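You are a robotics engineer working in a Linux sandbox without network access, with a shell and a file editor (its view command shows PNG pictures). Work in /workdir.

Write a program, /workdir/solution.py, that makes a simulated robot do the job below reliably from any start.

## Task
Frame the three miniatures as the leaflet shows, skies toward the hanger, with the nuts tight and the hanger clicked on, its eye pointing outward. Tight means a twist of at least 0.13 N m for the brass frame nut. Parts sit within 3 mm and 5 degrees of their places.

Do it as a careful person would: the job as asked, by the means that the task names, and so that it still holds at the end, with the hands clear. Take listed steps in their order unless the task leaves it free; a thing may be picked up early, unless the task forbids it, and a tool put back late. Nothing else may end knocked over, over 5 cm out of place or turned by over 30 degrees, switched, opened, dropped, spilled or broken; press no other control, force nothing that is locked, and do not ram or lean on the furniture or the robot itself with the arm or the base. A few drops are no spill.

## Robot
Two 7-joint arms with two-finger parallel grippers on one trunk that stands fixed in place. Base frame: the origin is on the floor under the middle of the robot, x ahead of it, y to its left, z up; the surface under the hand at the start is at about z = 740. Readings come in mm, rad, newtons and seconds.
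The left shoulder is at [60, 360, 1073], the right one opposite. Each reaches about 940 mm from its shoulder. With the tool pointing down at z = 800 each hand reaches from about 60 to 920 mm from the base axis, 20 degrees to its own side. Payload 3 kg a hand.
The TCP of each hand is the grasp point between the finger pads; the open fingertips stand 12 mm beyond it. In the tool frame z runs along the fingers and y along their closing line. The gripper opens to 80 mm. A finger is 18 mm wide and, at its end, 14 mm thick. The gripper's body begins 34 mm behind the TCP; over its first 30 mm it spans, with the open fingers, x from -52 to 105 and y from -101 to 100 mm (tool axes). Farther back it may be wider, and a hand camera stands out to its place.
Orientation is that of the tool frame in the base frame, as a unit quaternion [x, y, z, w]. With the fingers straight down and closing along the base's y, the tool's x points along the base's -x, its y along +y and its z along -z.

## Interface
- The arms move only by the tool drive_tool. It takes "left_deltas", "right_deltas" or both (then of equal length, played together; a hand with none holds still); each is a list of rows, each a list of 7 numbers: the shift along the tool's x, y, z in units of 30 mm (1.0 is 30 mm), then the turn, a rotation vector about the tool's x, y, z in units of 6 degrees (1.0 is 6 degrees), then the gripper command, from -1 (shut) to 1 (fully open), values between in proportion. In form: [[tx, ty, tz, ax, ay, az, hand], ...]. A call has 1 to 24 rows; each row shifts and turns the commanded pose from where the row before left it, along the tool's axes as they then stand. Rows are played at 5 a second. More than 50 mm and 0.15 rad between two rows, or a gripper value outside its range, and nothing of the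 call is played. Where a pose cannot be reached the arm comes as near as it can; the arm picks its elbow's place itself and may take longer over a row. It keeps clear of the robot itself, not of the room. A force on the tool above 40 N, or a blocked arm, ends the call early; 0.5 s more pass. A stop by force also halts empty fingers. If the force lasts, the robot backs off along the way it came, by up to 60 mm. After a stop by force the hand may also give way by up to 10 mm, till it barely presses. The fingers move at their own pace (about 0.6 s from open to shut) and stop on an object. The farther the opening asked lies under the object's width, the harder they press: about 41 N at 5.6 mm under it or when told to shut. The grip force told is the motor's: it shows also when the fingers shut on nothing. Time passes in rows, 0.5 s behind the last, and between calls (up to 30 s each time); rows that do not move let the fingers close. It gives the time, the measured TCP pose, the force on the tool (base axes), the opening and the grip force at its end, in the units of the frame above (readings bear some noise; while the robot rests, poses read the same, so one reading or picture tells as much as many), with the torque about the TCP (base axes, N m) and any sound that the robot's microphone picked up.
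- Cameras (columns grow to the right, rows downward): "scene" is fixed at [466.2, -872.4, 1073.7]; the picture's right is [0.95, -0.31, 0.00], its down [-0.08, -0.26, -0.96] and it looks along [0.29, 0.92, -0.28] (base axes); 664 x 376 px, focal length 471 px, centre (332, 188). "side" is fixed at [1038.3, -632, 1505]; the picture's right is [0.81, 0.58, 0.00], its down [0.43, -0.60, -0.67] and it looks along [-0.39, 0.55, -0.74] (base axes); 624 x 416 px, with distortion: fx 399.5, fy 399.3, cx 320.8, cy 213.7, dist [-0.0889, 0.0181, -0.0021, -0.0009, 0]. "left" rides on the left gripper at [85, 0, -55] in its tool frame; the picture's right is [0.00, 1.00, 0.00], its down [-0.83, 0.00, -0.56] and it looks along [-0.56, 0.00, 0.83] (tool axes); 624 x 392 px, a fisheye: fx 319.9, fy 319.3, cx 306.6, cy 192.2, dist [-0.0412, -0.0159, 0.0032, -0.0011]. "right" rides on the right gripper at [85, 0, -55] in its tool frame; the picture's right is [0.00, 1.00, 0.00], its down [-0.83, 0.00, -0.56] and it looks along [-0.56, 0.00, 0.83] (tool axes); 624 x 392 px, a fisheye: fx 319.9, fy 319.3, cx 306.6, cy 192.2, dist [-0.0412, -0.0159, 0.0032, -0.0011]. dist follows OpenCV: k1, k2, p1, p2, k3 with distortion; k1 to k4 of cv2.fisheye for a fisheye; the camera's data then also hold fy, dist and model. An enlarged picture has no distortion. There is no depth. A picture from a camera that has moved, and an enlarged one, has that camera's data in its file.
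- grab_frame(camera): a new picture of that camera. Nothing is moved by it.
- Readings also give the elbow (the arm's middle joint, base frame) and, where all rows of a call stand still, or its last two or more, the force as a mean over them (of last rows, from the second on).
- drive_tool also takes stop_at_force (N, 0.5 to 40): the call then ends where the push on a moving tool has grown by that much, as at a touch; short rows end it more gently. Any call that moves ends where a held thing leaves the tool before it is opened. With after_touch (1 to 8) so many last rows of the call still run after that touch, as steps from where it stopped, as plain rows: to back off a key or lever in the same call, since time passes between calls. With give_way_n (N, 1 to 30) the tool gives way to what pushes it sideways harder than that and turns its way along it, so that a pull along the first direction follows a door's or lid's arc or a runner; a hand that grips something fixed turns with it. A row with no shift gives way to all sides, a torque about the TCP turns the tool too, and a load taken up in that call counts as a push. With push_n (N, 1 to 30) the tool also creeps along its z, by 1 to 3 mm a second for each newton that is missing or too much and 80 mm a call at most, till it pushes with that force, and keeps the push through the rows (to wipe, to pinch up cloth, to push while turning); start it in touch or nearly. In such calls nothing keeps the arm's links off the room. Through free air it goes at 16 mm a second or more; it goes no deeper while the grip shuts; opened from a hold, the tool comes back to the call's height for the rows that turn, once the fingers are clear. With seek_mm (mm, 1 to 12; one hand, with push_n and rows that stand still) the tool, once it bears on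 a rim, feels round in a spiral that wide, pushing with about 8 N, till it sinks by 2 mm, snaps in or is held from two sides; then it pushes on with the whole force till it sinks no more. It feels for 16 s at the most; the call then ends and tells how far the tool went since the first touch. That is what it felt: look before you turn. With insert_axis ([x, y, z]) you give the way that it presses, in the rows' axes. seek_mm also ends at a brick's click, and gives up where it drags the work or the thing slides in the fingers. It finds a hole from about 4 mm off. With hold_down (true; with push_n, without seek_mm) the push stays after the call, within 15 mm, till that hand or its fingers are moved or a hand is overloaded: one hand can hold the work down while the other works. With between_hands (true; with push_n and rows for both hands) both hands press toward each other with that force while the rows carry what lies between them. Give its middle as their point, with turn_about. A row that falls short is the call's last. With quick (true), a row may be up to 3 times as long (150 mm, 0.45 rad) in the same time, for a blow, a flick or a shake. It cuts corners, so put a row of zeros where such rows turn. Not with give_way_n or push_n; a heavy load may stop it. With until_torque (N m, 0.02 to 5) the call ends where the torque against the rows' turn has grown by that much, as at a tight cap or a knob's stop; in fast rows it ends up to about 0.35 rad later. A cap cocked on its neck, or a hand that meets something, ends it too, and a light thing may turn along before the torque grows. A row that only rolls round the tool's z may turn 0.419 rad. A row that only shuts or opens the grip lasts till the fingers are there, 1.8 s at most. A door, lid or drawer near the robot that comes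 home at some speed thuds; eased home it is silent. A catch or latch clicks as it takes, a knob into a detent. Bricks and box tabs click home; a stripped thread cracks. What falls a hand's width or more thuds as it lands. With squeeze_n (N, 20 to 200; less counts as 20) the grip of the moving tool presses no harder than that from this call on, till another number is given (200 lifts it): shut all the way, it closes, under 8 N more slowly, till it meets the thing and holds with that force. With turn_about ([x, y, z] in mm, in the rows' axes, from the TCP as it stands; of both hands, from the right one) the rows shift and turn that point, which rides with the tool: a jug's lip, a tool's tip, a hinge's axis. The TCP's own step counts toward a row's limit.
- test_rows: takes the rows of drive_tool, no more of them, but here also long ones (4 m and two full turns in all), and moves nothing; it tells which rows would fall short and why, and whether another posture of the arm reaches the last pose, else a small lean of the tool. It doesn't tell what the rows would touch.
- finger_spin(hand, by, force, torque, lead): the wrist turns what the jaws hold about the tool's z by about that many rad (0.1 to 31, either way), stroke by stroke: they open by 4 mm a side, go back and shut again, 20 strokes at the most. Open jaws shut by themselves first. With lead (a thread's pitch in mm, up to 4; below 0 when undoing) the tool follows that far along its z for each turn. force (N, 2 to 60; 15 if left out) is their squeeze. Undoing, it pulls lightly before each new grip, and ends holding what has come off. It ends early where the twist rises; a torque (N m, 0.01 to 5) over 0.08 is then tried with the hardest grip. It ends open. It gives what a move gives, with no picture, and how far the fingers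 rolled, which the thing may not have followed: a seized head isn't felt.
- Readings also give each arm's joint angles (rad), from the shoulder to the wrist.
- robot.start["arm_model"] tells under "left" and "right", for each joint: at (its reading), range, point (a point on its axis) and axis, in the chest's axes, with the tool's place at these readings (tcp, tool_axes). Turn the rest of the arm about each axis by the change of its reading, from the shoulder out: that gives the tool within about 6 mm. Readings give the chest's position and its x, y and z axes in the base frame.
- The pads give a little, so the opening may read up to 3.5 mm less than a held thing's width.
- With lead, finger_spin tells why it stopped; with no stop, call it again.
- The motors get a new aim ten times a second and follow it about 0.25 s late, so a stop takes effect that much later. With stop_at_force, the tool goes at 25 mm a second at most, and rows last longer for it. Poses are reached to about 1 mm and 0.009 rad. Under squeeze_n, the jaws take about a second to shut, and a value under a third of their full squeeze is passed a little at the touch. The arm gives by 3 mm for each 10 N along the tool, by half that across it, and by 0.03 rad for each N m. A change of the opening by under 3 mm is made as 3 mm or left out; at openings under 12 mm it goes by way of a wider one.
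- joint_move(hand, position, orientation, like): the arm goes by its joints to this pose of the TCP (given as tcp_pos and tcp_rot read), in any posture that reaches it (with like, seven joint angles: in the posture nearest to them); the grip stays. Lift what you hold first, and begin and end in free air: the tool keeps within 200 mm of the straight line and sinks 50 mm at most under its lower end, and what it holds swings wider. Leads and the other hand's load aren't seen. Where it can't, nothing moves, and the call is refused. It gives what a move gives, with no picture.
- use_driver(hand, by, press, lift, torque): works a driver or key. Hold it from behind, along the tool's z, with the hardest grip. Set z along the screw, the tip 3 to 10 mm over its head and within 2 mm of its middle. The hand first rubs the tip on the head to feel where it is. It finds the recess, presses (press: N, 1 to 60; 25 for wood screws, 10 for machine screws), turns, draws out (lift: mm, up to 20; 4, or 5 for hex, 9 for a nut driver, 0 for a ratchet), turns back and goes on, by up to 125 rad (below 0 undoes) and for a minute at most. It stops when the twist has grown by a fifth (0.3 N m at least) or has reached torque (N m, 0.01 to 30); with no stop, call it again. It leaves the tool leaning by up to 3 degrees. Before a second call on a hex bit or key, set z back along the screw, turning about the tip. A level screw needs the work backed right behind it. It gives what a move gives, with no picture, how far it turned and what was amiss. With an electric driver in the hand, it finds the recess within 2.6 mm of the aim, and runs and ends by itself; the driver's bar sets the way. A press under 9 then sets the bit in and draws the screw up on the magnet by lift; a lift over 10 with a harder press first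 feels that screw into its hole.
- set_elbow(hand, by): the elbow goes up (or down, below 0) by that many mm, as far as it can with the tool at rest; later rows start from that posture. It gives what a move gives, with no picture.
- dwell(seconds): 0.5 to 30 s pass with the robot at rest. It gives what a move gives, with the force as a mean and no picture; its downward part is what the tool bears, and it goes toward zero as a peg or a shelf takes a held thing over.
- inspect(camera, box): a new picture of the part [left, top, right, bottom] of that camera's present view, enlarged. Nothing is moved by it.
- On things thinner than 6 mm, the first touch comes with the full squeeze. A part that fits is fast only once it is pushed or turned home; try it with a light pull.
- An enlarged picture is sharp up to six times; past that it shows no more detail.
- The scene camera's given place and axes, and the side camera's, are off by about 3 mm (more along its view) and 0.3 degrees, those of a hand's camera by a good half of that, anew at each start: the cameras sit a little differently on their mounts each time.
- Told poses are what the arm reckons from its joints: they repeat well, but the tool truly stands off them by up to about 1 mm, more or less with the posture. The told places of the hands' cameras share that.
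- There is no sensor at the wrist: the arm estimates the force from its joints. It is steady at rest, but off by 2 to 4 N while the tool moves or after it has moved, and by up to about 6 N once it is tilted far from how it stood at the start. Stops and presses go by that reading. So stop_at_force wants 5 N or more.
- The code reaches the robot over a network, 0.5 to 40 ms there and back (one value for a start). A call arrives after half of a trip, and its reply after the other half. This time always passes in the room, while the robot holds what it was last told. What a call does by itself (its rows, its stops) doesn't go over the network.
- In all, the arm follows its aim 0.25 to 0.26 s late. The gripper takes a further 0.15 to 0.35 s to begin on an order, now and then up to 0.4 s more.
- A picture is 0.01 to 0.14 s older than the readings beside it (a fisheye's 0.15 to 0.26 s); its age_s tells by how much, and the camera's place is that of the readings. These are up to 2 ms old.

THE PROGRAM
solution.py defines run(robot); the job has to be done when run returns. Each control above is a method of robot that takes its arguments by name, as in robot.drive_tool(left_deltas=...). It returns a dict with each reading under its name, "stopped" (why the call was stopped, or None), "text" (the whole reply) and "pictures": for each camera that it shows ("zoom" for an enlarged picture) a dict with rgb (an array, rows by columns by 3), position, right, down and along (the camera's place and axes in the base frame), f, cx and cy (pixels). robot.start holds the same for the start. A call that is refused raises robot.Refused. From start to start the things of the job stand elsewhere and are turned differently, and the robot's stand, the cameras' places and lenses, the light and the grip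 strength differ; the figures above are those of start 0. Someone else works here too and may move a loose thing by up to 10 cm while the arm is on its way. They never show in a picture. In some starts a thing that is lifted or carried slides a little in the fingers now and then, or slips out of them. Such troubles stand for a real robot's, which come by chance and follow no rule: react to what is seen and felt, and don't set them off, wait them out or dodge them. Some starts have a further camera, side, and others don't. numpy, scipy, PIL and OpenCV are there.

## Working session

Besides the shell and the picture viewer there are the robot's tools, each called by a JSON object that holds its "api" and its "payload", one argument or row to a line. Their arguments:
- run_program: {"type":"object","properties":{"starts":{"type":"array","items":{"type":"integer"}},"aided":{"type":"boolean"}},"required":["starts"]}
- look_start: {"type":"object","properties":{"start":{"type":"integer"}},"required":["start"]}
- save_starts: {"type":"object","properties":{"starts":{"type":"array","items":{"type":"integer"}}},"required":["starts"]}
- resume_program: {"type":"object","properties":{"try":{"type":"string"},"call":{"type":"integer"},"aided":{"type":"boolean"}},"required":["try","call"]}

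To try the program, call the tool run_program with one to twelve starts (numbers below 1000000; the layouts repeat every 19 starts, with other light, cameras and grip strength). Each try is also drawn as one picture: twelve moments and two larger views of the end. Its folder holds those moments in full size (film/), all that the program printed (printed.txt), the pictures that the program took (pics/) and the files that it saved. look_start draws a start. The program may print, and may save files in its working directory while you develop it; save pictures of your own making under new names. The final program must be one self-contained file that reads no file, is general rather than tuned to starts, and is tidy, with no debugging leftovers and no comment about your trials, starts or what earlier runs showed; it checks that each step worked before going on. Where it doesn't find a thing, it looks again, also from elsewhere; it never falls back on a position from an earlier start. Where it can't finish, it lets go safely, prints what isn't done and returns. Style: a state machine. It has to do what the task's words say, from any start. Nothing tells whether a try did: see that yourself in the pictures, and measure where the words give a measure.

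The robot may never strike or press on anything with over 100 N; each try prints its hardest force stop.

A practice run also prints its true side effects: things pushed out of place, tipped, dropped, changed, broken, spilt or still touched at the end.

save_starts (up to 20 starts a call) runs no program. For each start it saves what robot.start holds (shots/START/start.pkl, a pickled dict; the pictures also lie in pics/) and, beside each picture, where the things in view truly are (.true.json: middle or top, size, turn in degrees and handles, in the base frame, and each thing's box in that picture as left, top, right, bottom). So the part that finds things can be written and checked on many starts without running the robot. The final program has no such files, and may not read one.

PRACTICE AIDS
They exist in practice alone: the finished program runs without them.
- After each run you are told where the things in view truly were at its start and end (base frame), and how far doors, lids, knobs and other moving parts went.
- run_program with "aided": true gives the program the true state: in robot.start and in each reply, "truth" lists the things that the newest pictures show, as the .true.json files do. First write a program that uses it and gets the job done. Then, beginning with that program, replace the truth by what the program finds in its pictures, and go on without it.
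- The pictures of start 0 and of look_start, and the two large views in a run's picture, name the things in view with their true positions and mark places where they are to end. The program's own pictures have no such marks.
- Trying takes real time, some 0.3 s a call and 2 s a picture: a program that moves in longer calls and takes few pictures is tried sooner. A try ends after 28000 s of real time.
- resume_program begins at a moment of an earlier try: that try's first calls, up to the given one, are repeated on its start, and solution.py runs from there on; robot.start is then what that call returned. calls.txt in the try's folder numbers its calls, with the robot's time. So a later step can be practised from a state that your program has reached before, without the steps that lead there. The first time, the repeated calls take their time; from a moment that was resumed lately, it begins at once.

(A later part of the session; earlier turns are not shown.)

```bash
cd /workdir && cat src/e_arm.py src/f_planning.py
```

```text
# ------------------------------------------------------------------ an arm

class Setback(Exception):
    """A step went wrong; the job goes on from a fresh look at the table."""


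@dataclass
class Load:
    kind: Kind
    pose: np.ndarray  # in the tool's axes
    gap: float        # between the fingers that hold it


class Arm:
    """One arm with its gripper and camera. The aim is the pose last commanded."""
    WRIST, WRIST_OFFSET = 207, 88

    def __init__(self, robot, name):
        start = robot.start
        self.robot, self.name, self.side = robot, name, 1 if name == "left" else -1
        self.shoulder = start["chest position"] + np.dot(start["arm_model"][name]["point"][0], start["chest axes"])
        self.load = self.table_tint = None
        self.heard = ""
        self.read(start)
        self.aim, self.opening = self.pose, OPEN
        self.lens = start["pictures"][name]
        self.mount, self.mount_error = inverse(self.pose) @ camera_pose(self.lens), np.eye(4)
        self.parking = tool_pose(420, 530 * self.side, TABLE + 260)

    def read(self, reply):
        self.pose = shift(*reply[f"{self.name}_tcp_pos"])
        self.pose[:3, :3] = Rotation.from_quat(reply[f"{self.name}_tcp_rot"]).as_matrix()
        self.gap = reply[f"{self.name}_finger_gap"]
        self.roll = self.side * (np.degrees(reply[f"{self.name}_joint angles"][6]) + 45)
        self.force, self.torque = np.array(reply[f"{self.name}_ft_force"]), reply[f"{self.name}_torque"]
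        self.heard += "".join(line for line in reply["text"].splitlines() if line.startswith("heard"))
        self.stopped = reply["stopped"] or ""
        if "now the measured one" in self.stopped:
            self.aim = self.pose
        if self.load and ("left the tool" in self.stopped or self.gap < self.load.gap - 8):
            lost, self.load, self.aim = self.load.kind, None, self.pose
            raise Setback(f"the {lost.name} slipped out of the fingers")

    # reach

    def stretch(self, pose):
        """The distance from the shoulder to the wrist; the straight arm spans 719."""
        offset = moved(inverse(pose), self.shoulder)
        return np.hypot(offset[2] + self.WRIST, np.hypot(*offset[:2]) - self.WRIST_OFFSET)

    def easy_yaw(self, pose):
        """The yaw that leaves the last joint in the middle of its range."""
        x, y, _ = pose[:3, 3] - self.shoulder
        return np.degrees(np.arctan2(y, x)) - 45 * self.side

    def reaches(self, pose, spare):
        return (230 < self.stretch(pose) < 716 - spare and self.side * pose[1, 3] > spare - 290
                and abs(wrapped(yaw_of(pose) - self.easy_yaw(pose))) < 154 - spare)

    def within_reach(self, pose):
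        """The pose, drawn toward the shoulder if the arm is too short for it."""
        way = (self.shoulder - pose[:3, 3])[:2]
        return shift(*way / np.hypot(*way) * 1.2 * max(0, self.stretch(pose) - 708)) @ pose

    def effort(self, pose):
        return 0.15 * max(0, self.stretch(pose) - 650) + 0.02 * abs(wrapped(yaw_of(pose) - self.easy_yaw(pose)))

    def coordinates(self, pose, roll):
        """Place, lean and yaw of a pose; of all turns of that yaw, the one nearest to the roll."""
        axis = np.cross(pose[:3, 2], (0, 0, 1))
        lean = axis * lean_of(pose) / (np.linalg.norm(axis) + 1e-9)
        near = self.easy_yaw(pose) + roll
        return np.array([*pose[:3, 3], *lean[:2], near + wrapped(yaw_of(turn(*-lean) @ pose) - near)])

    def path(self, start, goal, step):
        """The poses, one to a row, on the straight way between two poses."""
        turning = abs(wrapped(yaw_of(goal) - yaw_of(start))) > 3
        first = self.coordinates(start, self.roll)
        last = self.coordinates(goal, 0 if turning else first[5] - self.easy_yaw(goal))
        way = last - first
        rows = int(max(np.linalg.norm(way[:3]) / step, (np.hypot(*way[3:5]) + abs(way[5])) / 8)) + 1
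        return [shift(*c[:3]) @ turn(*c[3:5]) @ turn(z=c[5]) @ FINGERS_DOWN
                for c in np.linspace(first, last, rows + 1)[1:]]

    # motion

    def play(self, poses, **options):
        """Drive through the poses; tells whether nothing stopped the arm."""
        for first in range(0, len(poses), 24):
            rows = []
            for pose in poses[first:first + 24]:
                step, self.aim = inverse(self.aim) @ pose, pose
                rows.append(np.r_[step[:3, 3] / 30, rotation_vector(step) / 6, 2 * self.opening / OPEN - 1].tolist())
            self.read(self.robot.drive_tool(**{f"{self.name}_deltas": rows}, **options))
            if self.stopped:
                return False
        return True

    def is_at(self, pose, distance, angle):
        miss = inverse(pose) @ self.pose
        return np.linalg.norm(miss[:3, 3]) < distance and np.linalg.norm(rotation_vector(miss)) < angle

    def move(self, *goals, step=35):
        """Go through free air by way of the goals, and come to rest at the last."""
        poses = [pose for leg in zip((self.aim, *goals), goals) for pose in self.path(*leg, step)]
        if not self.play(poses + poses[-1:] * 2) or not self.is_at(goals[-1], 12, 4):
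            self.aim = self.pose
            raise Setback(f"the {self.name} arm fell short of its goal ({self.stopped or 'out of reach'})")
        if not self.is_at(goals[-1], 2.5, 1.2):
            self.aim = self.pose
            self.play([goals[-1]] * 3)

    def settle(self, goal, tolerance):
        """Come down on the goal in small hops, until the joints' friction is made up for."""
        self.move(shift(z=6) @ goal, shift(z=2) @ goal, goal)
        for attempt in range(10):
            miss, twist = self.pose[:3, 3] - goal[:3, 3], wrapped(yaw_of(self.pose) - yaw_of(goal))
            lever = self.load.kind.radius if self.load else 30
            if max(*np.abs(miss[:2]), min(lever, 76) * np.radians(abs(twist))) < tolerance * (1 + attempt / 8):
                break
            self.aim = shift(*goal[:3, 3] + 0.7 * miss) @ turn(z=0.7 * twist) @ shift(*-goal[:3, 3]) @ goal
            aside = shift(0, 3, 5) @ goal @ turn(z=1.5)
            self.play([aside, aside, shift(z=2) @ goal, goal, goal, goal])
        log("settle", attempt, miss, twist)  # DEV

    def lower(self, z, step, force=5):
        """Go straight down to that height, or until the hand meets something; tells if it did."""
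        for _ in range(3):
            start, before = self.aim, self.pose[2, 3]
            poses = self.path(start, shift(z=z - before) @ start, step)
            if not self.play(poses + poses[-1:], stop_at_force=force):
                asked = "as much as was asked" in self.stopped
                self.aim = shift(z=self.pose[2, 3] - start[2, 3]) @ start if asked else self.pose
                return True
            if self.pose[2, 3] < z + 0.25:
                break
        return False

    def lift(self):
        """Go straight up, gently at first."""
        self.move(*(shift(z=z) @ self.aim for z in (3, 8, 18)), self.within_reach(shift(z=30) @ self.aim), step=20)

    def grip(self, opening):
        self.opening = min(opening, OPEN)
        self.play([self.aim] * 2)

    def spin(self, **options):
        self.load = None
        self.read(self.robot.finger_spin(hand=self.name, **options))
        self.aim, self.opening = self.pose, self.gap

    def wring(self, enough):
        """Turn a knob with the hardest grip, till its twist is enough or the fingers have slid round
        it; gives the twist that it withstood."""
        opening, twists = self.opening, [0.0] * 3
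        self.grip(0)
        while len(twists) < 23 and np.mean(sorted(twists)[-3:]) < enough:
            self.play([self.aim @ turn(z=5)] * 2)
            twists.append(self.torque[2])
        self.grip(opening)
        log("wring", np.mean(sorted(twists)[-3:]), len(twists) - 3, np.mean(twists[3:]))  # DEV
        return np.mean(sorted(twists)[-3:])

    # sight

    def picture(self, points=None):
        """The camera's whole picture, or the part of it that holds the points, enlarged."""
        if points is None:
            return self.robot.grab_frame(camera=self.name)["pictures"][self.name]
        rays = moved(inverse(self.pose @ self.mount @ self.mount_error), points)
        slopes = np.clip(rays[:, :2] / np.maximum(rays[:, 2:], 10), -1.2, 1.2)
        frame = [(x, y, 1) for y in (slopes[:, 1].min(), slopes[:, 1].max())
                 for x in (slopes[:, 0].min(), slopes[:, 0].max())]
        (us, vs), (height, width, _) = fisheye_pixels(np.array(frame), self.lens).T, self.lens["rgb"].shape
        part = max(*us[::2], 0), max(*vs[:2], 0), min(*us[1::2], width), min(*vs[2:], height)
        return self.robot.inspect(camera=self.name, box=[round(edge) for edge in part])["pictures"]["zoom"]

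    def look(self, points=None):
        picture = self.picture(points)
        return View(picture, camera_pose(picture) @ self.mount_error, [(self.pose, hand_blockers(self.gap))],
                    self.table_tint)

    def calibrate(self):
        """Find how the camera sits on its mount from where it sees the fingers; tells if it did."""
        view = View(self.picture(moved(self.pose, corners(box(20, 120, (-25, 14))))), self.mount)
        fit = find_pose(view, finger_shape(self.gap), np.eye(4), (6, 6, 6, 0, 0, 0), (2, 2, 2, 0.2, 0.2, 0.2))
        log("calibrate", self.name, fit.support, fit.pose[:3, 3], rotation_vector(fit.pose))  # DEV
        if fit.support > 0.7:
            self.mount_error = inverse(fit.pose @ self.mount) @ self.mount
        return fit.support > 0.7


# ------------------------------------------------------------------ what lies where

def frame_with(seated, add):
    """The frame as far as it is built; add is Shape.joined or Shape.covered."""
    shape, swatches = FRAME.shape, FRAME.swatches
    for kind, seat in seated:
        if kind not in FLATS:
            shape, swatches = add(shape, kind.shape, seat), FRAME.swatches[-2:]
    return replace(FRAME, shape=shape, swatches=swatches)


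class Scene:
    """What is known of the table: the frame, the parts in it, the loose ones and the free room."""

    def __init__(self):
        self.frame = self.room = self.leaflet = None
        self.seated, self.loose, self.refuted = [], [], []

    def seated_things(self):
        return [Thing(kind, self.frame.pose @ seat) for kind, seat in self.seated]

    def update(self, top, wanted):
        """Take in a new view of the whole table, on which the wanted kinds of parts should lie."""
        frames = top.find(frame_with(self.seated, Shape.joined), 1, [])
        if not frames:
            raise Setback("the frame is not to be seen")
        self.frame, self.loose = replace(frames[0], kind=FRAME), []
        for kind in sorted(set(wanted), key=KINDS.index):
            known = self.seated_things() + self.loose + [thing for thing in self.refuted if thing.kind is kind]
            self.loose += top.find(kind, wanted.count(kind), known)
        log("survey", frames[0].merit, *[(t.kind.name[:4], *np.round(t.pose[:3, 3]).astype(int).tolist(), round(yaw_of(t.pose)), round(float(t.merit), 2)) for t in frames + self.loose])  # DEV
        table = top.bare.copy()
        for thing in self.loose:
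            if thing.kind not in FLATS:
                rows, columns = top.cells(moved(thing.pose, corners(thing.kind.shape.bounds(14))))
                cv2.fillConvexPoly(table, cv2.convexHull(np.c_[columns, rows]), 1)
        self.room = cv2.distanceTransform(np.pad(table[1:-1, 1:-1], 1), cv2.DIST_L2, 3) * top.PITCH
        # What hides the far part of the table is taken to be the leaflet, which leans back.
        columns = np.flatnonzero(table.any(axis=0))[::7]
        rows = len(table) - 1 - table[::-1, columns].argmax(axis=0)
        feet = [top.points[row, column, :2] for row, column in zip(rows, columns)
                if row + 6 < len(table) and top.source[row + 6, column] >= 0]
        self.leaflet = np.reshape([(x + back, y + aside, TABLE + 1.75 * back) for x, y in feet
                                   for back in range(0, 130, 6) for aside in (-15, 15)], (-1, 3))

    def obstacles(self, but=None):
        """Points on all that a hand could run into."""
        things = [self.frame, *self.loose, *(thing for thing in self.seated_things() if thing.kind not in FLATS)]
        return np.concatenate([self.leaflet] + [moved(thing.pose, thing.kind.shape.points)
                                                for thing in things if thing is not but])

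    def room_at(self, points):
        """How far the bare table stretches round each of the points."""
        return self.room[TopView.cells(points)]


def touches(pose, solids, points, margin):
    """Whether the boxes at that pose come nearer to one of the points than the margin."""
    local, solids = moved(inverse(pose), points), np.add(solids, [[-margin], [margin]])
    local = local[((local > solids[:, 0].min(axis=0)) & (local < solids[:, 1].max(axis=0))).all(axis=1)]
    return any(((local > low) & (local < high)).all(axis=1).any() for low, high in solids)


def hand_fits(tool, gap, obstacles, margin):
    lowest = min(moved(tool, corners(solid))[:, 2].min() for solid in HAND_BODY)
    return lowest > TABLE + 4 + margin and not touches(tool, hand_solids(gap), obstacles, margin)


def opening_for(tool, width, obstacles, margin):
    """How far the fingers have room to open round a thing of that width; 0 if they have none."""
    openings = (min(width + play, OPEN) for play in (12, 7, 3))
    return next((opening for opening in openings if hand_fits(tool, opening, obstacles, margin)), 0)


# ------------------------------------------------------------------ planning

@dataclass
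class Grip:
    pose: np.ndarray  # of the tool, in the thing's axes
    width: float
    cost: float


@dataclass
class Pick:
    arm: Arm
    thing: Thing
    grip: Grip

    @property
    def tool(self):
        return self.thing.pose @ self.grip.pose


def grip_at(x, y, tips, yaw, tilt, width, cost=0):
    """The grip whose pads bear on the thing at x, y and reach down to the height of tips."""
    cos, sin = np.cos(np.radians(tilt)), abs(np.sin(np.radians(tilt)))
    back = FINGERTIP + (6.5 * sin - 5) / cos
    return Grip(tool_pose(x, y, tips + 5, yaw, tilt) @ shift(z=-back), width, cost + abs(tilt))


def either_way(values):
    return sorted({sign * value for value in values for sign in (1, -1)})


def grips_on(kind, tilts):
    return [grip_at(slide, 0, kind.tips, yaw, tilt, kind.width, abs(slide) / 3) for slide in either_way(kind.slides)
            for yaw in range(0, 360, 15 if kind is NUT else 180) for tilt in either_way(tilts)]


def grips_to_fetch(kind):
    """Grips that will do for carrying a part to a handier place."""
    grips = grips_on(kind, LONG_REACH[:3] if kind in FLATS else LONG_REACH)
    for tilt in either_way(LONG_REACH):
        if kind is BAR:
            grips += [grip_at(0, 0, 12.5, yaw, tilt, 70.5, 15) for yaw in (90, -90)]
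        if kind is HANGER:
            grips += [grip_at(0, 0, 4, yaw, tilt, kind.width, 5) for yaw in range(15, 360, 30)]
    return grips


class Planner:
    """Chooses which hand takes which thing, how it grips it and where it puts it."""

    def __init__(self, scene, arms):
        self.scene, self.arms = scene, arms

    def seating(self, arm, grip, steps, spare=18):
        """The easiest of the steps for a part in that grip, as (cost, step, turn of the part)."""
        obstacles, options = self.scene.obstacles(), []
        for step in steps:
            kind, seat = step
            for yaw in range(0, 360, kind.period or 30):
                tool = self.scene.frame.pose @ seat @ turn(z=yaw) @ grip
                if arm.reaches(tool, spare):
                    options.append((arm.effort(tool), step, yaw, tool))
        for cost, step, yaw, tool in sorted(options, key=lambda option: option[0]):
            rolls = range(0, 360, 20) if step[0] is NUT else [0]
            if (hand_fits(tool, step[0].width + 5, obstacles, 0.3 if spare > 10 else -2) and not any(
                    touches(tool @ turn(z=roll), HAND_BODY, self.scene.leaflet, spare / 3) for roll in rolls)):
                return cost, step, yaw
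        return None

    def ways_to_seat(self, steps):
        """All (cost, arm, grip) with which one of the steps, which take like parts, can be done."""
        kind = steps[0][0]
        for arm, grip in itertools.product(self.arms, grips_on(kind, kind.tilts)):
            seating = self.seating(arm, grip.pose, steps)
            if seating:
                yield grip.cost + seating[0], arm, grip

    def ways_with(self, grips):
        return [(grip.cost, arm, grip) for arm in self.arms for grip in grips]

    def pick(self, things, ways, shunned=(), margin=0.8, spare=6):
        """The easiest of the ways to take one of the things, away from tool poses that failed."""
        options = []
        for thing, (cost, arm, grip) in itertools.product(things, ways):
            pick = Pick(arm, thing, grip)
            if arm.reaches(pick.tool, spare):
                cost += arm.effort(pick.tool) + apart(thing.pose, self.scene.frame.pose) / 10
                cost += sum(20 for tool in shunned
                            if apart(tool, pick.tool) < 20 and np.abs(tool - pick.tool)[:3, :3].max() < 0.4)
                options.append((cost, pick))
        for _, pick in sorted(options, key=lambda option: option[0]):
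            obstacles = self.scene.obstacles(but=None if pick.thing.kind is FRAME else pick.thing)
            if hand_fits(pick.tool, min(pick.grip.width + 3, OPEN), obstacles, margin):
                return pick
        return None

    def spot(self, arm, kind, held, grip, ways, keep_free):
        """A bare place near the held pose for a part in that grip; if there are ways to seat it, a
        place where one of them can take it."""
        obstacles = np.r_[self.scene.obstacles(), keep_free]
        places = grid(np.arange(320, 800, 14), np.arange(-600, 600, 14), TABLE).reshape(-1, 3)
        places = places[self.scene.room_at(places) > 20]
        reach = [np.hypot(*(places - other.shoulder)[:, :2].T) for other in {arm, *(way[1] for way in ways)}]
        costs = np.maximum(np.max(reach, axis=0), 660) + 0.4 * np.hypot(*(places - held[:3, 3])[:, :2].T)
        options = [(cost + abs(yaw), place, yaw) for cost, place in zip(costs, places) for yaw in range(-90, 91, 30)]
        for _, place, yaw in sorted(options, key=lambda option: option[0]):
            pose = lying(*place, yaw_of(held) + yaw)
            if (self.scene.room_at(moved(pose, kind.shape.points[::4])).min() > 10
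                    and arm.reaches(pose @ grip.pose, 15)
                    and not touches(pose, [kind.shape.bounds(0)], obstacles, 11)
                    and hand_fits(pose @ grip.pose, grip.width + 12, obstacles, -2.5)
                    and (not ways or self.pick([Thing(kind, pose)], ways, margin=3, spare=16))):
                return pose
        return None

    def lane(self, steps):
        """Points on the way along which the frame has yet to be drawn."""
        return np.concatenate([moved(shift(-way) @ self.scene.frame.pose, FRAME.shape.points[::3])
                               for way in np.linspace(0, 1.15 * self.distance_to_draw(steps), 5)])

    def distance_to_draw(self, steps):
        """How much nearer the frame has to come for all the steps to be within reach."""
        scene, distance = copy.copy(self.scene), 0
        scene.loose = []
        for step in steps:
            while distance < 300 and not any(Planner(scene, self.arms).ways_to_seat([step])):
                distance += 5
                scene.frame = Thing(FRAME, shift(-distance) @ self.scene.frame.pose)
        return distance + 12 if distance else 0

    def room_to_draw(self, distance):
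        """How far, up to that distance, the frame can be drawn and leave a finger's room, and what stops it."""
        for way in range(15, distance + 5, 5):
            for thing in self.scene.loose:
                points = moved(thing.pose, thing.kind.shape.points)
                if touches(shift(-way - 18) @ self.scene.frame.pose, FRAME.shape.solids, points, 3):
                    return way - 5, thing
        return distance, None

    def grips_on_frame(self):
        """The frame is taken by an end wall, or by a rail that sits on its studs."""
        holds = [(-12, y, 15, 0, 13.5) for y in (130.2, -130.2)]
        holds += [(seat[0, 3], 0, seat[2, 3] + 3, 90, RAIL.width) for kind, seat in self.scene.seated if kind is RAIL]
        return [grip_at(x, y, tips, yaw + flip, tilt, width, abs(y) / 10) for x, y, tips, yaw, width in holds
                for flip in (0, 180) for tilt in either_way(LONG_REACH)]
```

```bash
cd /workdir && cat src/g_job.py
```

```text
# ------------------------------------------------------------------ the job

class Job:
    """A state machine: each state is a method that does one thing and returns the next state."""
    PATIENCE = 10  # setbacks in a row before it gives up
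    NUDGES = ((0, 0), (0, 0), (0.7, 0), (-0.7, 0), (0, 0.7), (0, -0.7))

    def __init__(self, robot):
        self.robot = robot
        self.arms = [Arm(robot, "left"), Arm(robot, "right")]
        self.arm = self.arms[0]      # the one at work; the other is parked
        self.scene = Scene()
        self.planner = Planner(self.scene, self.arms)
        self.steps = list(LEAFLET)   # still to be done
        self.pick = self.step = self.target = None
        self.draw_by = self.surveys = self.setbacks = self.picks = self.misses = 0
        self.shunned = []

    def run(self):
        state = self.prepare
        while state:
            checkpoint(self, state)  # DEV
            try:
                state = state()
            except (Setback, self.robot.Refused) as setback:
                print(f"Setback: {setback}.")
                log("SETBACK", setback)  # DEV
                self.setbacks += 1
                state = self.recover if self.setbacks < self.PATIENCE else self.finish

    # finding and choosing

    def prepare(self):
        for arm in self.arms:
            for nearer in (0, 80, 160):
                arm.move(shift(nearer, 0, 0) @ arm.parking, step=45)
                if arm.calibrate():
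                    break
        return self.survey

    def survey(self):
        """Look the whole table over, each time from somewhat other places."""
        offset = shift(*((0, 0, 0), (30, 70, -50), (40, -70, -30))[self.surveys % 3])
        self.surveys += 1
        views, worker = [], self.arm
        for arm in sorted(self.arms, key=lambda arm: arm is not worker):
            self.use(arm)
            inner, outer = (220, 480) if arm.side > 0 else (-40, -330)
            for x, y in ((450, inner), (680, inner), (680, outer), (450, outer)):
                self.travel(offset @ tool_pose(x, y, TABLE + 340, tilt=15))
                views.append(arm.look())
                if arm.load:
                    views[-1].blockers.append((arm.pose @ arm.load.pose, [arm.load.kind.shape.bounds(3)]))
            note_table_tints(views[-4:])
            arm.table_tint = views[-1].table_tint
        self.use(worker)
        wanted = [kind for kind, _ in self.steps]
        if worker.load:
            wanted.remove(worker.load.kind)
        self.scene.update(TopView(views), wanted)
        return self.carry if worker.load else self.plan

    def plan(self):
        """Choose what to take next: a part to seat, else a part or the frame to bring within reach."""
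        if not self.steps:
            return self.finish
        self.picks += 1
        if self.picks % 8 == 0:
            raise Setback("the work makes no headway")
        kind = self.steps[0][0]
        things = [thing for thing in self.scene.loose if thing.kind is kind]
        if not things:
            self.scene.refuted.clear()
            raise Setback(f"no {kind.name} is to be seen")
        for margin, spare in ((0.8, 8), (-2.5, 3)):
            for self.pick in self.choices(things, self.shunned, margin, spare):
                if self.pick:
                    log("pick", self.pick.arm.name, self.pick.thing.kind.name, self.pick.tool[:3, 3], yaw_of(self.pick.tool), lean_of(self.pick.tool), self.pick.arm.stretch(self.pick.tool), margin)  # DEV
                    return self.look
        self.scene.refuted += things
        raise Setback(f"no hand can get at the {kind.name}")

    def choices(self, things, *terms):
        """The picks that would help to get one of the things seated, the best first."""
        planner, kind = self.planner, things[0].kind
        ways = list(planner.ways_to_seat(self.steps_for(kind)))
        yield planner.pick(things, ways, *terms)
        self.draw_by, blocker = planner.room_to_draw(planner.distance_to_draw(self.steps))
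        if self.draw_by >= 15:
            yield planner.pick([self.scene.frame], planner.ways_with(planner.grips_on_frame()), *terms)
        pick = ways and planner.pick(things, planner.ways_with(grips_to_fetch(kind)), *terms)
        if pick and planner.spot(pick.arm, kind, pick.thing.pose, pick.grip, ways, planner.lane(self.steps)) is not None:
            yield pick
        if blocker:
            yield planner.pick([blocker], planner.ways_with(grips_to_fetch(blocker.kind)), *terms)

    def look(self):
        """Make sure from close by where the chosen thing lies."""
        arm, thing, kind, planned = self.pick.arm, self.pick.thing, self.pick.thing.kind, self.pick.tool
        self.use(arm)
        arm.opening = OPEN
        self.travel(shift(z=kind.standoff) @ planned)
        if thing.kind is FRAME:
            self.locate_frame(arm.look())
        else:
            pose = examine(arm.look(moved(thing.pose, corners(kind.shape.bounds(18)))), thing)
            if pose is None:
                self.scene.refuted.append(thing)
                self.shunned.append(planned)
                raise Setback(f"the {kind.name} is not where it was seen")
            thing.pose, thing.eye = pose, None
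        if not arm.reaches(self.pick.tool, 1) or np.abs(self.pick.tool - planned)[:3, :3].max() > 0.15:
            return self.plan
        return self.grasp

    # taking and carrying

    def grasp(self):
        arm, thing, tool, width = self.arm, self.pick.thing, self.pick.tool, self.pick.grip.width
        obstacles = self.scene.obstacles(but=None if thing.kind is FRAME else thing)
        self.shunned.append(tool)
        arm.grip(opening_for(tool, width, obstacles, 3) or width + 3.5)
        arm.settle(shift(z=14) @ tool, 0.5)
        arm.lower(tool[2, 3], step=3, force=7)
        log("grasp", arm.opening, arm.pose[:3, 3] - tool[:3, 3], arm.stopped[:20])  # DEV
        if arm.pose[2, 3] > tool[2, 3] + 2:
            raise Setback(f"the fingers landed on something beside the {thing.kind.name}")
        arm.grip(0)
        if abs(arm.gap - width + 1) > 3.5:
            raise Setback(f"the fingers did not close on the {thing.kind.name}")
        self.shunned.pop()
        if thing.kind is FRAME:
            return self.draw_frame
        held = inverse(arm.pose) @ thing.pose
        arm.heard = ""
        arm.load, self.misses = Load(thing.kind, shift(y=-held[1, 3]) @ held, arm.gap), 0
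        self.scene.loose.remove(thing)
        arm.lift()
        return self.carry

    def draw_frame(self):
        arm, start = self.arm, self.arm.pose
        arm.move(shift(-self.draw_by) @ arm.aim, step=6)
        self.scene.frame.pose = shift(*(arm.pose - start)[:2, 3]) @ self.scene.frame.pose
        self.let_go()
        self.travel(shift(z=FRAME.standoff) @ self.pick.tool)
        self.locate_frame(arm.look())
        return self.plan

    def carry(self):
        """Go on to the seat if this hand can put the part there, else to a handier place."""
        arm, load = self.arm, self.arm.load
        seating = self.planner.seating(arm, inverse(load.pose), self.steps_for(load.kind), spare=8)
        if not seating or lean_of(load.pose) > max(load.kind.tilts) + 4 or abs(load.gap - load.kind.width) > 5:
            return self.set_down
        _, self.step, yaw = seating
        self.target = self.step[1] @ turn(z=yaw)
        return self.align

    def set_down(self):
        arm, kind, planner = self.arm, self.arm.load.kind, self.planner
        steps, grip = self.steps_for(kind), Grip(inverse(arm.load.pose), arm.load.gap, 0)
        ways = list(planner.ways_to_seat(steps)) if steps and self.setbacks < 3 else []
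        spot = planner.spot(arm, kind, arm.pose @ arm.load.pose, grip, ways, planner.lane(self.steps))
        if spot is None:
            raise Setback(f"there is no room to put the {kind.name} down")
        tool = spot @ inverse(arm.load.pose)
        self.travel(shift(z=28) @ tool)
        arm.lower(tool[2, 3] + 4, step=5, force=8) or arm.lower(tool[2, 3] - 4, step=1.2)
        log("set_down", spot[:3, 3], arm.pose[2, 3] - tool[2, 3])  # DEV
        if arm.pose[2, 3] > tool[2, 3] + 6:
            raise Setback(f"something lies where the {kind.name} was to be put")
        held = arm.pose @ arm.load.pose
        self.scene.loose.append(Thing(kind, lying(*held[:2, 3], TABLE, yaw_of(held))))
        self.let_go()
        return self.plan

    # seating

    def align(self):
        """Hold the part over its seat, and measure both in the same picture."""
        arm, kind, scene = self.arm, self.arm.load.kind, self.scene
        aside = shift(-self.target[0, 3] if kind is RAIL else 0, 0, 45)
        before = scene.frame.pose
        self.travel(before @ aside @ self.target @ inverse(arm.load.pose))
        seat = moved(before @ self.target, corners(box(150, 150, (0, 5))))
        view = self.look_at_load(seat if kind in (*FLATS, BAR) else None)
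        self.locate_frame(view)
        if apart(before @ self.target, scene.frame.pose @ self.target) > 8:
            return self.carry
        if kind in (NUT, HANGER):
            self.find_post()
        return self.insert

    def insert(self):
        """Lower the part until it touches; if that is too early, try again a little aside."""
        arm, kind = self.arm, self.arm.load.kind
        tool = self.scene.frame.pose @ self.target @ inverse(arm.load.pose)
        if lean_of(tool) > max(kind.tilts) + 6:
            return self.set_down
        above, deep_enough = shift(z=kind.lead_in + 4) @ tool, tool[2, 3] + kind.slack
        if kind is PANE:  # its pocket is too shallow to go by sight, so the rim is felt first
            arm.move(above @ shift(y=3.5), step=15)
            arm.lower(tool[2, 3] - 4, step=1.0, force=6)
            deep_enough = arm.pose[2, 3] - 1.5
            log("rim", arm.pose[2, 3] - tool[2, 3])  # DEV
        arm.settle(above @ shift(*self.NUDGES[self.misses]), 0.2)
        arm.lower(tool[2, 3] - 4, step=1.2, force=7)
        log("insert", kind.name, arm.pose[:3, 3] - tool[:3, 3], wrapped(yaw_of(arm.pose) - yaw_of(tool)), lean_of(tool), arm.stopped[:16])  # DEV
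        if arm.pose[2, 3] < deep_enough:
            return self.tighten if kind is NUT else self.release
        arm.lift()
        self.misses += 1
        return self.align if self.misses < len(self.NUDGES) else self.set_down

    def tighten(self):
        """Run the nut down its stud, then turn it on with the hardest grip and measure the twist."""
        arm, height = self.arm, (self.scene.frame.pose @ self.target)[2, 3] + NUT.tips + FINGERTIP
        for attempt in range(7):
            arm.spin(by=19, lead=NUT_PITCH, force=25, torque=1.5 * TIGHT)
            log("spin", arm.pose[2, 3] - height, self.robot.last["text"].split("fingers rolled")[-1][:150].replace("\n", " "))  # DEV
            if "on nothing" in arm.stopped:
                break
            is_down = arm.stopped or attempt >= 2
            arm.move(tool_pose(*arm.pose[:2, 3], height + (0.5 if is_down else 2.5), arm.easy_yaw(arm.pose) + 50))
            if is_down and arm.wring(2.5 * TIGHT) > 1.2 * TIGHT:
                return self.release
        raise Setback("the nut did not come tight")

    def release(self):
        self.let_go()
        return self.check

    def check(self):
        """See that the part sits where the leaflet shows it; if not, it counts as loose again."""
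        arm, scene, (kind, seat) = self.arm, self.scene, self.step
        place = scene.frame.pose @ seat
        arm.opening = OPEN
        self.travel(shift(z=place[2, 3] + 30 + kind.standoff - arm.aim[2, 3]) @ arm.aim)
        view = arm.look(moved(place, corners(box(150, 150, (0, 5)))) if kind in (*FLATS, BAR) else None)
        self.locate_frame(view, [self.step])
        place = scene.frame.pose @ seat
        if kind in (NUT, HANGER):
            view = arm.look(moved(place, corners(kind.shape.bounds(15))))
        view.blockers += [(thing.pose, thing.kind.shape.solids) for thing in [scene.frame, *scene.seated_things()]]
        fit = find_pose(view, kind.shape, place, (1.5, 1.5, 0, 0, 0, 0), (1, 1, 1, 1, 1, kind.swing / 2))
        miss = inverse(place) @ fit.pose
        log("check", kind.name, fit.support, miss[:3, 3], rotation_vector(miss), unlikeness(view, kind, fit.pose))  # DEV
        if fit.support < 0.55 or np.abs(miss[:3, 3]).max() > (4 if kind is PANE else 3) or abs(yaw_of(miss)) > 4:
            print(f"The {kind.name} does not sit right.")
            scene.loose.append(Thing(kind, place))
            return self.plan
        return self.press if kind is HANGER else self.tick_off

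    def press(self):
        """Press straight on the hanger's cap with the shut fingertips, until it is heard to snap."""
        arm = self.arm
        cap = self.scene.frame.pose @ self.target @ shift(z=HANGER_TOP + FINGERTIP)
        arm.grip(0)
        for aside in self.NUDGES[1:]:
            arm.move(shift(*np.multiply(aside, 2), 8) @ tool_pose(*cap[:3, 3], yaw_of(arm.aim)), step=15)
            arm.lower(cap[2, 3] - 8, step=1.5)
            for _ in range(20):
                if "snap" in arm.heard or arm.force[2] > 34 or "limit" in arm.stopped:
                    break
                arm.play([shift(*0.1 * arm.force[:2], -1.5) @ arm.aim] * 2)
            log("press", arm.pose[:3, 3] - cap[:3, 3], arm.force, arm.heard)  # DEV
            arm.lift()
            if "snap" in arm.heard:
                return self.tick_off
        raise Setback("the hanger did not click")

    def tick_off(self):
        self.scene.seated.append(self.step)
        self.steps = [step for step in self.steps if step is not self.step]
        self.setbacks = self.picks = 0
        self.shunned.clear()
        return self.plan

    # trouble and the end

    def recover(self):
        if self.arm.load:
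            self.arm.lift()
        else:
            self.let_go()
        return self.survey

    def finish(self):
        try:
            if self.arm.load:
                self.set_down()
        except (Setback, self.robot.Refused):
            self.arm.lower(TABLE + 12, step=4)
        try:
            self.let_go()
            self.travel(self.arm.parking)
        except (Setback, self.robot.Refused) as setback:
            print(f"Could not park: {setback}.")
        if self.steps:
            print("Not done:", ", ".join(kind.name for kind, _ in self.steps))
        else:
            print("The miniatures are framed, the nuts are tight and the hanger is on.")
        return None

    # shared by the states

    def steps_for(self, kind):
        """The steps that a part of that kind could do now."""
        return list(itertools.takewhile(lambda step: step[0] is kind, self.steps))

    def use(self, arm):
        if arm is not self.arm:
            self.travel(self.arm.parking)
            self.arm = arm

    def travel(self, goal):
        """Up, across and down, at the lowest height that clears everything on the way."""
        arm = self.arm
        obstacles = self.scene.obstacles() if self.scene.frame else np.zeros((0, 3))
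        solids = [] if not arm.load else [arm.load.kind.shape.bounds(0)]
        for height in (TABLE + 90, TABLE + 130, TABLE + 190, TABLE + 270):
            up, over = (arm.within_reach(shift(z=max(0, height - pose[2, 3])) @ pose) for pose in (arm.aim, goal))
            if all(hand_fits(pose, OPEN, obstacles, 8)
                   and not (solids and touches(pose @ arm.load.pose, solids, obstacles, 12))
                   for pose in arm.path(up, over, 20)):
                break
        arm.move(up, over, arm.within_reach(goal), step=35 if arm.load else 45)

    def let_go(self):
        self.arm.load = None
        if self.arm.opening == 0:
            self.arm.grip(self.arm.gap + 6)
        self.arm.lift()

    def look_at_load(self, points):
        """Measure how the part sits in the fingers, in a picture that holds the points too."""
        arm, load = self.arm, self.arm.load
        held, shape = arm.pose @ load.pose, load.kind.shape
        view = arm.look(None if points is None else np.r_[points, moved(held, corners(shape.bounds(8)))])
        depth = 0.05 if load.kind is PANE else 2  # glass shows too faintly to tell its distance
        freedom = (2, 0.5, depth / 2, 0.3, depth, 0.3 if load.kind.period else 0)
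        fit = find_pose(view, shape, held, (3, 1, depth, 0, depth, 0), freedom)
        log("held", fit.support, (inverse(held) @ fit.pose)[:3, 3], rotation_vector(inverse(held) @ fit.pose))  # DEV
        load.pose = inverse(arm.pose) @ fit.pose
        view.blockers.append((fit.pose, np.add(shape.solids, [[-1], [1]])))
        return view

    def locate_frame(self, view, just_done=()):
        """Measure where the frame lies now; once both rails cover it, by the parts in it too."""
        frame, seated = self.scene.frame, [*self.scene.seated, *just_done]
        covered = sum(kind is RAIL for kind, _ in seated) == RAIL.count
        shape = frame_with(seated, Shape.joined if covered else Shape.covered).shape
        guess = lying(*frame.pose[:2, 3], TABLE + 2, yaw_of(frame.pose))
        fit = find_pose(view, shape, guess, (6, 6, 3, 0, 0, 2), (3, 3, 2, 0.4, 0.4, 1))
        log("frame", fit.support, (inverse(frame.pose) @ fit.pose)[:2, 3], fit.pose[2, 3], rotation_vector(inverse(levelled(fit.pose)) @ fit.pose)[:2], yaw_of(fit.pose))  # DEV
        if fit.support < 0.55:
            raise Setback("the frame is not where it was seen")
        frame.pose = fit.pose

    def find_post(self):
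        """Go close, and place the frame exactly by the stud or peg that the part goes on."""
        arm, frame, kind = self.arm, self.scene.frame, self.arm.load.kind
        shape = STUD if kind is NUT else PEG
        tip = frame.pose @ self.target @ shift(z=kind.lead_in)
        arm.move(shift(z=14) @ tip @ inverse(arm.load.pose), step=10)
        view = self.look_at_load(moved(tip, corners(shape.bounds(10))))
        view.blockers += [(thing.pose, thing.kind.shape.solids) for thing in self.scene.seated_things()]
        fit = find_pose(view, shape, tip, (3, 3, 0, 0, 0, 0), (2, 2, 0.2, 0, 0, 0))
        log("post", fit.support, (fit.pose - tip)[:3, 3], fit.spread[:3])  # DEV
        if fit.support > 0.55:
            frame.pose = shift(*(fit.pose - tip)[:3, 3]) @ frame.pose


def run(robot):
    Job(robot).run()
```

```bash
cd /workdir && cat dev/x.py dev/wrap.py dev/lg.sh dev/e9.py dev/dry.py; ls runs | tail -15
```

```text
import sys,pickle,glob,time,functools,os; sys.path.insert(0,'/workdir/dev')
for f in sorted(glob.glob('/workdir/src/*.py')): exec(compile(open(f).read(),f,'exec'))
from mo import montage
def log(*a): print(*[round(float(x),2) if isinstance(x,float) else x for x in a])
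np.set_printoptions(precision=2,suppress=True,linewidth=170)
_w=open('/workdir/dev/w.py').read(); exec(_w[_w.index('def L(f)'):_w.index('def bundle')])
@functools.cache
def corr(run,hand):
    p=L(f'{run}/fin80_{hand}' if run.startswith('006') else f'{run}/fin{hand}')
    v=View(p,p['mount']); sh=finger_shape(p['gap'])
    P=search_pose(v,sh,np.eye(4),[6,6,6,0,0,0]); P=search_pose(v,sh,P,[1,1,1,0,0,0]); f=fit_pose(v,sh,P,[2,2,2,.2,.2,.2],4)
    assert f.support>.7,(run,hand,f.support)
    return inverse(p['mount'])@inverse(f.pose)@p['mount']
def V(n):
    p=L(n); return View(p,camera_pose(p)@corr(n.split('/')[0],p['hand']),[(p['tool'],hand_blockers(p['gap']))])
def bundle(make,par,free,obs,iters=4,prior=1.0,reach=3.0):
    p0=dict(par)
    for it in range(iters):
        sh=make(par); A=np.eye(len(free))/prior**2; b=-A@np.array([par[k]-p0[k] for k in free]); sup=[]; D=[]
        for k in free:
            d=make({**par,k:par[k]+1e-3}).points
            D.append(d if d.shape==sh.points.shape else 2*sh.points-make({**par,k:par[k]-1e-3}).points)
        for o in obs:
            v,pose,fr=o[:3]; f=fit_pose(v,sh,pose,fr,reach); sup.append(f.support); o[3:]=[f]
            ch=visible_edges(v,sh,f.pose); px,n,m=edge_geometry(v,sh,f.pose,ch); off,s=edge_offsets(v,px,n,reach)
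            Jp=np.einsum('pk,pkj->pj',n,m); Jg=np.stack([((v.project(moved(f.pose,d[ch]))-px)*n).sum(1)*1e3 for d in D],1)
            w=s*np.clip(1-(off/(reach*1.2 if it<iters-2 else reach*.7))**2,0,1)**2
            H=Jp.T@(Jp*w[:,None])+np.diag(1/np.maximum(fr,1e-3)**2); C=Jp.T@(Jg*w[:,None])
            A+=Jg.T@(Jg*w[:,None])-C.T@np.linalg.solve(H,C); b+=Jg.T@(w*off)
        for k,x in zip(free,np.linalg.solve(A,b)): par[k]+=float(x)
    print({k:round(par[k],2) for k in free},'support',np.mean(sup).round(2),np.min(sup).round(2))
    return make(par)
def near_truth(v,name):
    c=[t for t in v.picture['truth'] if t['name'].endswith(name)]; tcp=v.picture['tool'][:3,3]
    t=min(c,key=lambda t:np.hypot(*(t['centre']-tcp)[:2]))
    P=lying(*t['centre'][:2],t['foot_top_z'][0],t['yaw']+90*(name!='rail'))
    return P@shift(-15) if name=='back' else P
R7=[f'007_start{s}' for s in (15,34,53,72)]; R8=[f'008_start{s}' for s in (15,34,53)]; R6=[f'006_start{s}' for s in S10]
def search_pose(v,sh,P,spans): return search_poses(v,sh,P,np.array(spans,float),1)[0]
def survey_views(r):
    out=[]
    for h in ('left','right'):
        vs=[V(f'{r}/sv_{h}{i}') for i in range(4)]; note_table_tints(vs)
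        out+=vs
    return out
def true_things(T):
    out=[]
    for t in T:
        k=[k for k in KINDS if k.name.split()[0] in t['name'].split()[0:1] and 'mini' in k.name or t['name'].endswith(k.name) or (t['name']=='frame back' and k is FRAME)][0]
        out.append(Thing(k,lying(*t['centre'][:2],t['foot_top_z'][0],t['yaw']+90*(k is not RAIL))@shift(-15*(k is FRAME)),None))
    return out
def top_image(top,things=()):
    im=np.zeros((*top.source.shape,3),np.uint8)
    for i,v in enumerate(top.views): m=top.source==i; im[m]=sample(v.picture['rgb'],v.project(top.points))[m]
    for t in things:
        q=moved(t.pose,t.kind.shape.points); q=t.eye+(q-t.eye)*((754-t.eye[2])/(q[:,2:]-t.eye[2]))
        for a,b in np.round((q[::3,:2]-top.points[0,0,:2])/1.5).astype(int):
            if 0<=a<im.shape[0] and 0<=b<im.shape[1]: im[a,b]=(255,0,255)
    return im[::-1,::-1,::-1].copy()
_w=open('/workdir/dev/wrap.py').read(); exec(_w[_w.index('def kind_named'):_w.index('def log(')]+_w[_w.index('def restore'):_w.index('_picture =')])
def W(run,n):
    p=pickle.load(open(f'/workdir/runs/{run}/ck/{n:04d}.view','rb')); p['rgb']=cv2.imdecode(p['jpg'],1)
    return View(p,camera_pose(p)@p['error'],[(p['tool'],hand_blockers(p['gap']))],p['tint'])
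def views(run): return sorted(int(f[-9:-5]) for f in glob.glob(f'/workdir/runs/{run}/ck/*.view'))
def states(run):
    S=[l.split()[:2] for l in open(f'/workdir/runs/{run}/log.txt') if l[0].isdigit()]; vs=views(run)
    return [(int(n),s,[v for v in vs if int(n)<v<=int(m)],f'{int(m):04d}_{t}') for (n,s),(m,t) in zip(S,S[1:])]
def JOB(run,n,s=None): return restore(f'/workdir/runs/{run}/ck/{n:04d}_{s}.pkl' if s else f'/workdir/runs/{run}/ck/{n}.pkl')
def raw(v): return v.picture['rgb'][...,::-1].copy()


# ---- practice wrapper
import pickle, time, os, lzma, traceback
np.set_printoptions(precision=2, suppress=True, linewidth=200)
def kind_named(n): return [k for k in KINDS if k.name == n][0]
class _P(pickle.Pickler):
    def persistent_id(s, o):
        if isinstance(o, Kind): return ('kind', o.name)
        if isinstance(o, Proxy): return ('robot', 0)
        if isinstance(o, type) and globals().get(o.__name__) is o and o.__name__ in ('Job','Arm','Scene','Planner','Thing','Load','Pick','Grip','Step','Fit'): return ('cls', o.__name__)
class _U(pickle.Unpickler):
    def persistent_load(s, p): return kind_named(p[1]) if p[0] == 'kind' else globals()[p[1]] if p[0] == 'cls' else DEV.get('robot')
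DEV = {}
class Proxy:
    def __init__(s, r): s.r = r; s.start = s.last = r.start; s.Refused = r.Refused; s.n = 0
    def __getattr__(s, name):
        def call(**kw):
            s.n += 1; rep = getattr(s.r, name)(**kw)
            if rep.get('truth'): DEV['truth'] = rep['truth']
            if 'left_tcp_pos' not in rep: return rep
            s.last = rep
            ex = ' | '.join(l for l in s.last['text'].split('\n') if not l.startswith(('left_', 'right_', 'chest', 'time:', 'left joints', 'right joints')))
            h = kw.get('hand') or kw.get('camera') or ('left' if 'left_deltas' in kw else 'right')
            if h in ('left', 'right'): print(s.n, name, h, s.last[h + '_tcp_pos'], s.last[h + '_ft_force'], s.last[h + '_torque'], s.last[h + '_finger_gap'], ex[:300], file=DEV['calls'], flush=True)
            return s.last
        return call
def log(*a):
    print('  ', *[round(float(x), 2) if isinstance(x, (float, np.floating)) else x for x in a], file=DEV.get('log'), flush=True)
def checkpoint(job, state):
    n = DEV['robot'].n
    print(f'{n} {state.__name__} [{20 - len(job.steps)}] t={DEV["robot"].last["time"]:.0f} real={time.time() - DEV["t0"]:.0f}', file=DEV['log'], flush=True)
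    room = job.scene.room; lens = [a.lens for a in job.arms]
    for a in job.arms: a.lens = {**a.lens, 'rgb': np.zeros((*a.lens['rgb'].shape[:2], 0))}
    if room is not None: job.scene.room = cv2.imencode('.png', np.minimum(room, 40).astype(np.uint8))[1]
    with open(f'ck/{n:04d}_{state.__name__}.pkl', 'wb') as f: _P(f).dump(job)
    job.scene.room = room
    if 'hook' in globals(): hook(job, state)
def restore(path):
    job = _U(open(path, 'rb')).load()
    if job.scene.room is not None: job.scene.room = cv2.imdecode(job.scene.room, 0).astype(np.float32)
    return job
_picture = Arm.picture
def _pic(s, points=None):
    p = _picture(s, points)
    pickle.dump(dict({k: v for k, v in p.items() if k != 'rgb'}, tool=s.pose, gap=s.gap, hand=s.name, mount=s.mount, error=s.mount_error, tint=s.table_tint, truth=DEV.get('truth'),
                     jpg=cv2.imencode('.webp', p['rgb'], [cv2.IMWRITE_WEBP_QUALITY, 101])[1]), open(f'ck/{DEV["robot"].n:04d}.view', 'wb'))
    return p
Arm.picture = _pic
def run(robot):
    os.makedirs('ck', exist_ok=True)
    DEV.update(robot=Proxy(robot), log=open('log.txt', 'w'), calls=open('log_calls.txt', 'w'), t0=time.time())
    if globals().get('RESUME'):
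        job = restore(RESUME); fresh = Job.__new__(Job)
        job.prepare = None; del job.prepare
        Job.prepare = getattr(Job, RESUME.split('/')[-1][5:-4])
        if 'patch' in globals(): patch(job)
    else: job = Job(DEV['robot'])
    try:
        job.run()
        if 'after' in globals(): after(job)
    except Exception as e:
        traceback.print_exc(file=DEV['log']); print('CRASH', repr(e)[:200])
#!/bin/bash
# lg.sh run from to : compact log
awk -v a=${2:-0} -v b=${3:-9999} '/^[0-9]/{n=$1; if(n>=a&&n<=b) printf "\n%s %s%s", $1,$2,$3; next} n>=a&&n<=b{gsub(/ +/," "); gsub(/\[ /,"["); gsub(/ \]/,"]"); printf " |%s", substr($0,1,'${4:-170}')}' /workdir/runs/$1/log.txt | grep '|'
def extra(): return ' | '.join(l for l in DEV['robot'].last['text'].split('\n') if not l.startswith(('left_', 'right_', 'chest', 'time:', 'left joints', 'right joints', 'stops so far')))[:200]
def fyaw(): return [t for t in DEV['truth'] if t['name'].endswith('back')][0]['yaw']
LEAFLET = [LEAFLET[i] for i in (19, 13, 15, 18)]
Job.PATIENCE = 4
_tighten = Job.tighten
def tighten(self):
    arm = self.arm; h = arm.name
    tool = self.scene.frame.pose @ self.target @ inverse(arm.load.pose)
    _tighten(self)
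    def home(): arm.move(tool_pose(*arm.pose[:2, 3], tool[2, 3] + 0.5, arm.easy_yaw(arm.pose) + 60))
    home()
    if len(self.steps) == 2:
        arm.grip(0); log('gripforce', self.robot.last[h + '_gripper_force'], arm.gap)
        for d in [0] + [3] * 14:
            arm.play([arm.aim @ turn(z=d)] * 2); arm.look(moved(arm.pose, corners(box(26, 26, (0, 10)))))
        for g in (0, 32):
            for T in (0.15, 0.25, 0.35, 0.5, 0.7):
                arm.grip(32); home(); arm.grip(g); y0 = yaw_of(arm.pose)
                arm.play([arm.aim @ turn(z=1.5 * k) for k in range(1, 25)], until_torque=T); arm.aim = arm.pose
                log('until', g, T, wrapped(y0 - yaw_of(arm.pose)), self.robot.last[h + '_torque'][2], fyaw(), extra()[:18])
    else:
        for T in (0.2, 0.3, 0.4, 0.6, 1.0):
            home(); arm.spin(by=3, lead=1, torque=T); log('again', T, fyaw(), arm.pose[:3, 3] - tool[:3, 3], extra())
    return self.release
Job.tighten = tighten
exec(open('/workdir/dev/x.py').read())
import types
def checkpoint(j,s): pass
OUT=[]
def log(*a):
    if a[0]=='pick': OUT.append(f"{a[1][0].upper()}:{a[2][:3]}"+(f"/t{a[5]:.0f}" if a[5]>1 else '')+('/M' if a[7]<0 else '')+('/long' if J.pick.grip.width>70 else '')+(f'/d{J.draw_by}' if a[2]=='frame' else ''))
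    if a[0]=='set_down': OUT.append('>(%d,%d)'%tuple(a[1][:2]))
class Fake:
    class Refused(Exception): pass
    def __init__(s,n):
        s.start=pickle.load(open(f'/workdir/shots/{n}/start.pkl','rb')); s.last=dict(s.start); s.P={}; s.n=0; s.rows=0
        for h in('left','right'):
            P=shift(*s.start[h+'_tcp_pos']); P[:3,:3]=Rotation.from_quat(s.start[h+'_tcp_rot']).as_matrix(); s.P[h]=P
    def drive_tool(s,left_deltas=None,right_deltas=None,**kw):
        h='left' if left_deltas else 'right'; s.n+=1; a=J.arms[h=='right']
        for r in left_deltas or right_deltas:
            r=np.array(r); assert np.linalg.norm(r[:3])*30<50 and np.linalg.norm(r[3:6])*6<8.55,r
            s.P[h]=s.P[h]@shift(*r[:3]*30)@turn(*r[3:6]*6); s.rows+=1
            if a.stretch(s.P[h])>717 or abs(wrapped(yaw_of(s.P[h])-a.easy_yaw(s.P[h])))>160: OUT.append('!REACH')
        g=(r[6]+1)*40
        s.last={**s.last,'stopped':None,h+'_tcp_pos':s.P[h][:3,3],h+'_tcp_rot':Rotation.from_matrix(s.P[h][:3,:3]).as_quat(),h+'_finger_gap':g if g>1 else J.pick.grip.width,
          h+'_joint angles':[0]*6+[np.radians(a.side*wrapped(yaw_of(s.P[h])-a.easy_yaw(s.P[h]))-45)]}
        return s.last
    def finger_spin(s,**kw): return {**s.last,'stopped':'rose to the torque'}
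Arm.wring=lambda s,e:(setattr(s,'heard','snap'),1)[1]
Job.press=lambda s:s.tick_off
Arm.calibrate=lambda s:True
Arm.look=lambda s,p=None:types.SimpleNamespace(blockers=[])
def survey(s):
    if s.scene.frame: return None
    f=f'/tmp/scene_{r}.pkl'
    if not os.path.exists(f):
        globals().update(REAL); s.scene.update(TopView(survey_views(r)),[k for k,_ in s.steps]); c=s.scene
        pickle.dump((c.frame.pose,[(t.kind.name,t.pose) for t in c.loose],c.room,0,c.leaflet),open(f,'wb'))
    F,lo,*rest=pickle.load(open(f,'rb')); c=s.scene; c.room,c.corner,c.leaflet=rest; F[2,3]=742; c.frame=Thing(FRAME,F)
    c.loose=[Thing([k for k in KINDS if k.name==n][0],P) for n,P in lo]
    for t in c.loose: t.pose[2,3]=752 if t.kind in FLATS else 740
    globals().update(FAKE); return s.plan
REAL={k:globals()[k] for k in('examine','find_pose','unlikeness')}
FAKE=dict(examine=lambda v,t:t.pose,find_pose=lambda v,sh,P,*a:Fit(P,1,np.zeros(6)),unlikeness=lambda *a:0)
Job.survey=survey
_low=Arm.lower
Arm.lower=lambda s,z,step,force=5:_low(s,z+7*(force==6)+4*(force==7 and step<2),step,force)
for r in eval(sys.argv[1]):
    OUT.clear(); t0=time.time(); R=Fake(int(r.split('start')[1])); J=Job(R); J.run(); print(r,R.n,R.rows,'%.0fs'%(time.time()-t0),' '.join(OUT))
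014_start24
015_start23
015_start24
016_start38
016_start39
016_start41
016_start43
016_start45
016_start47
016_start48
016_start51
016_start54
016_start55
016_start56
016_start91
```

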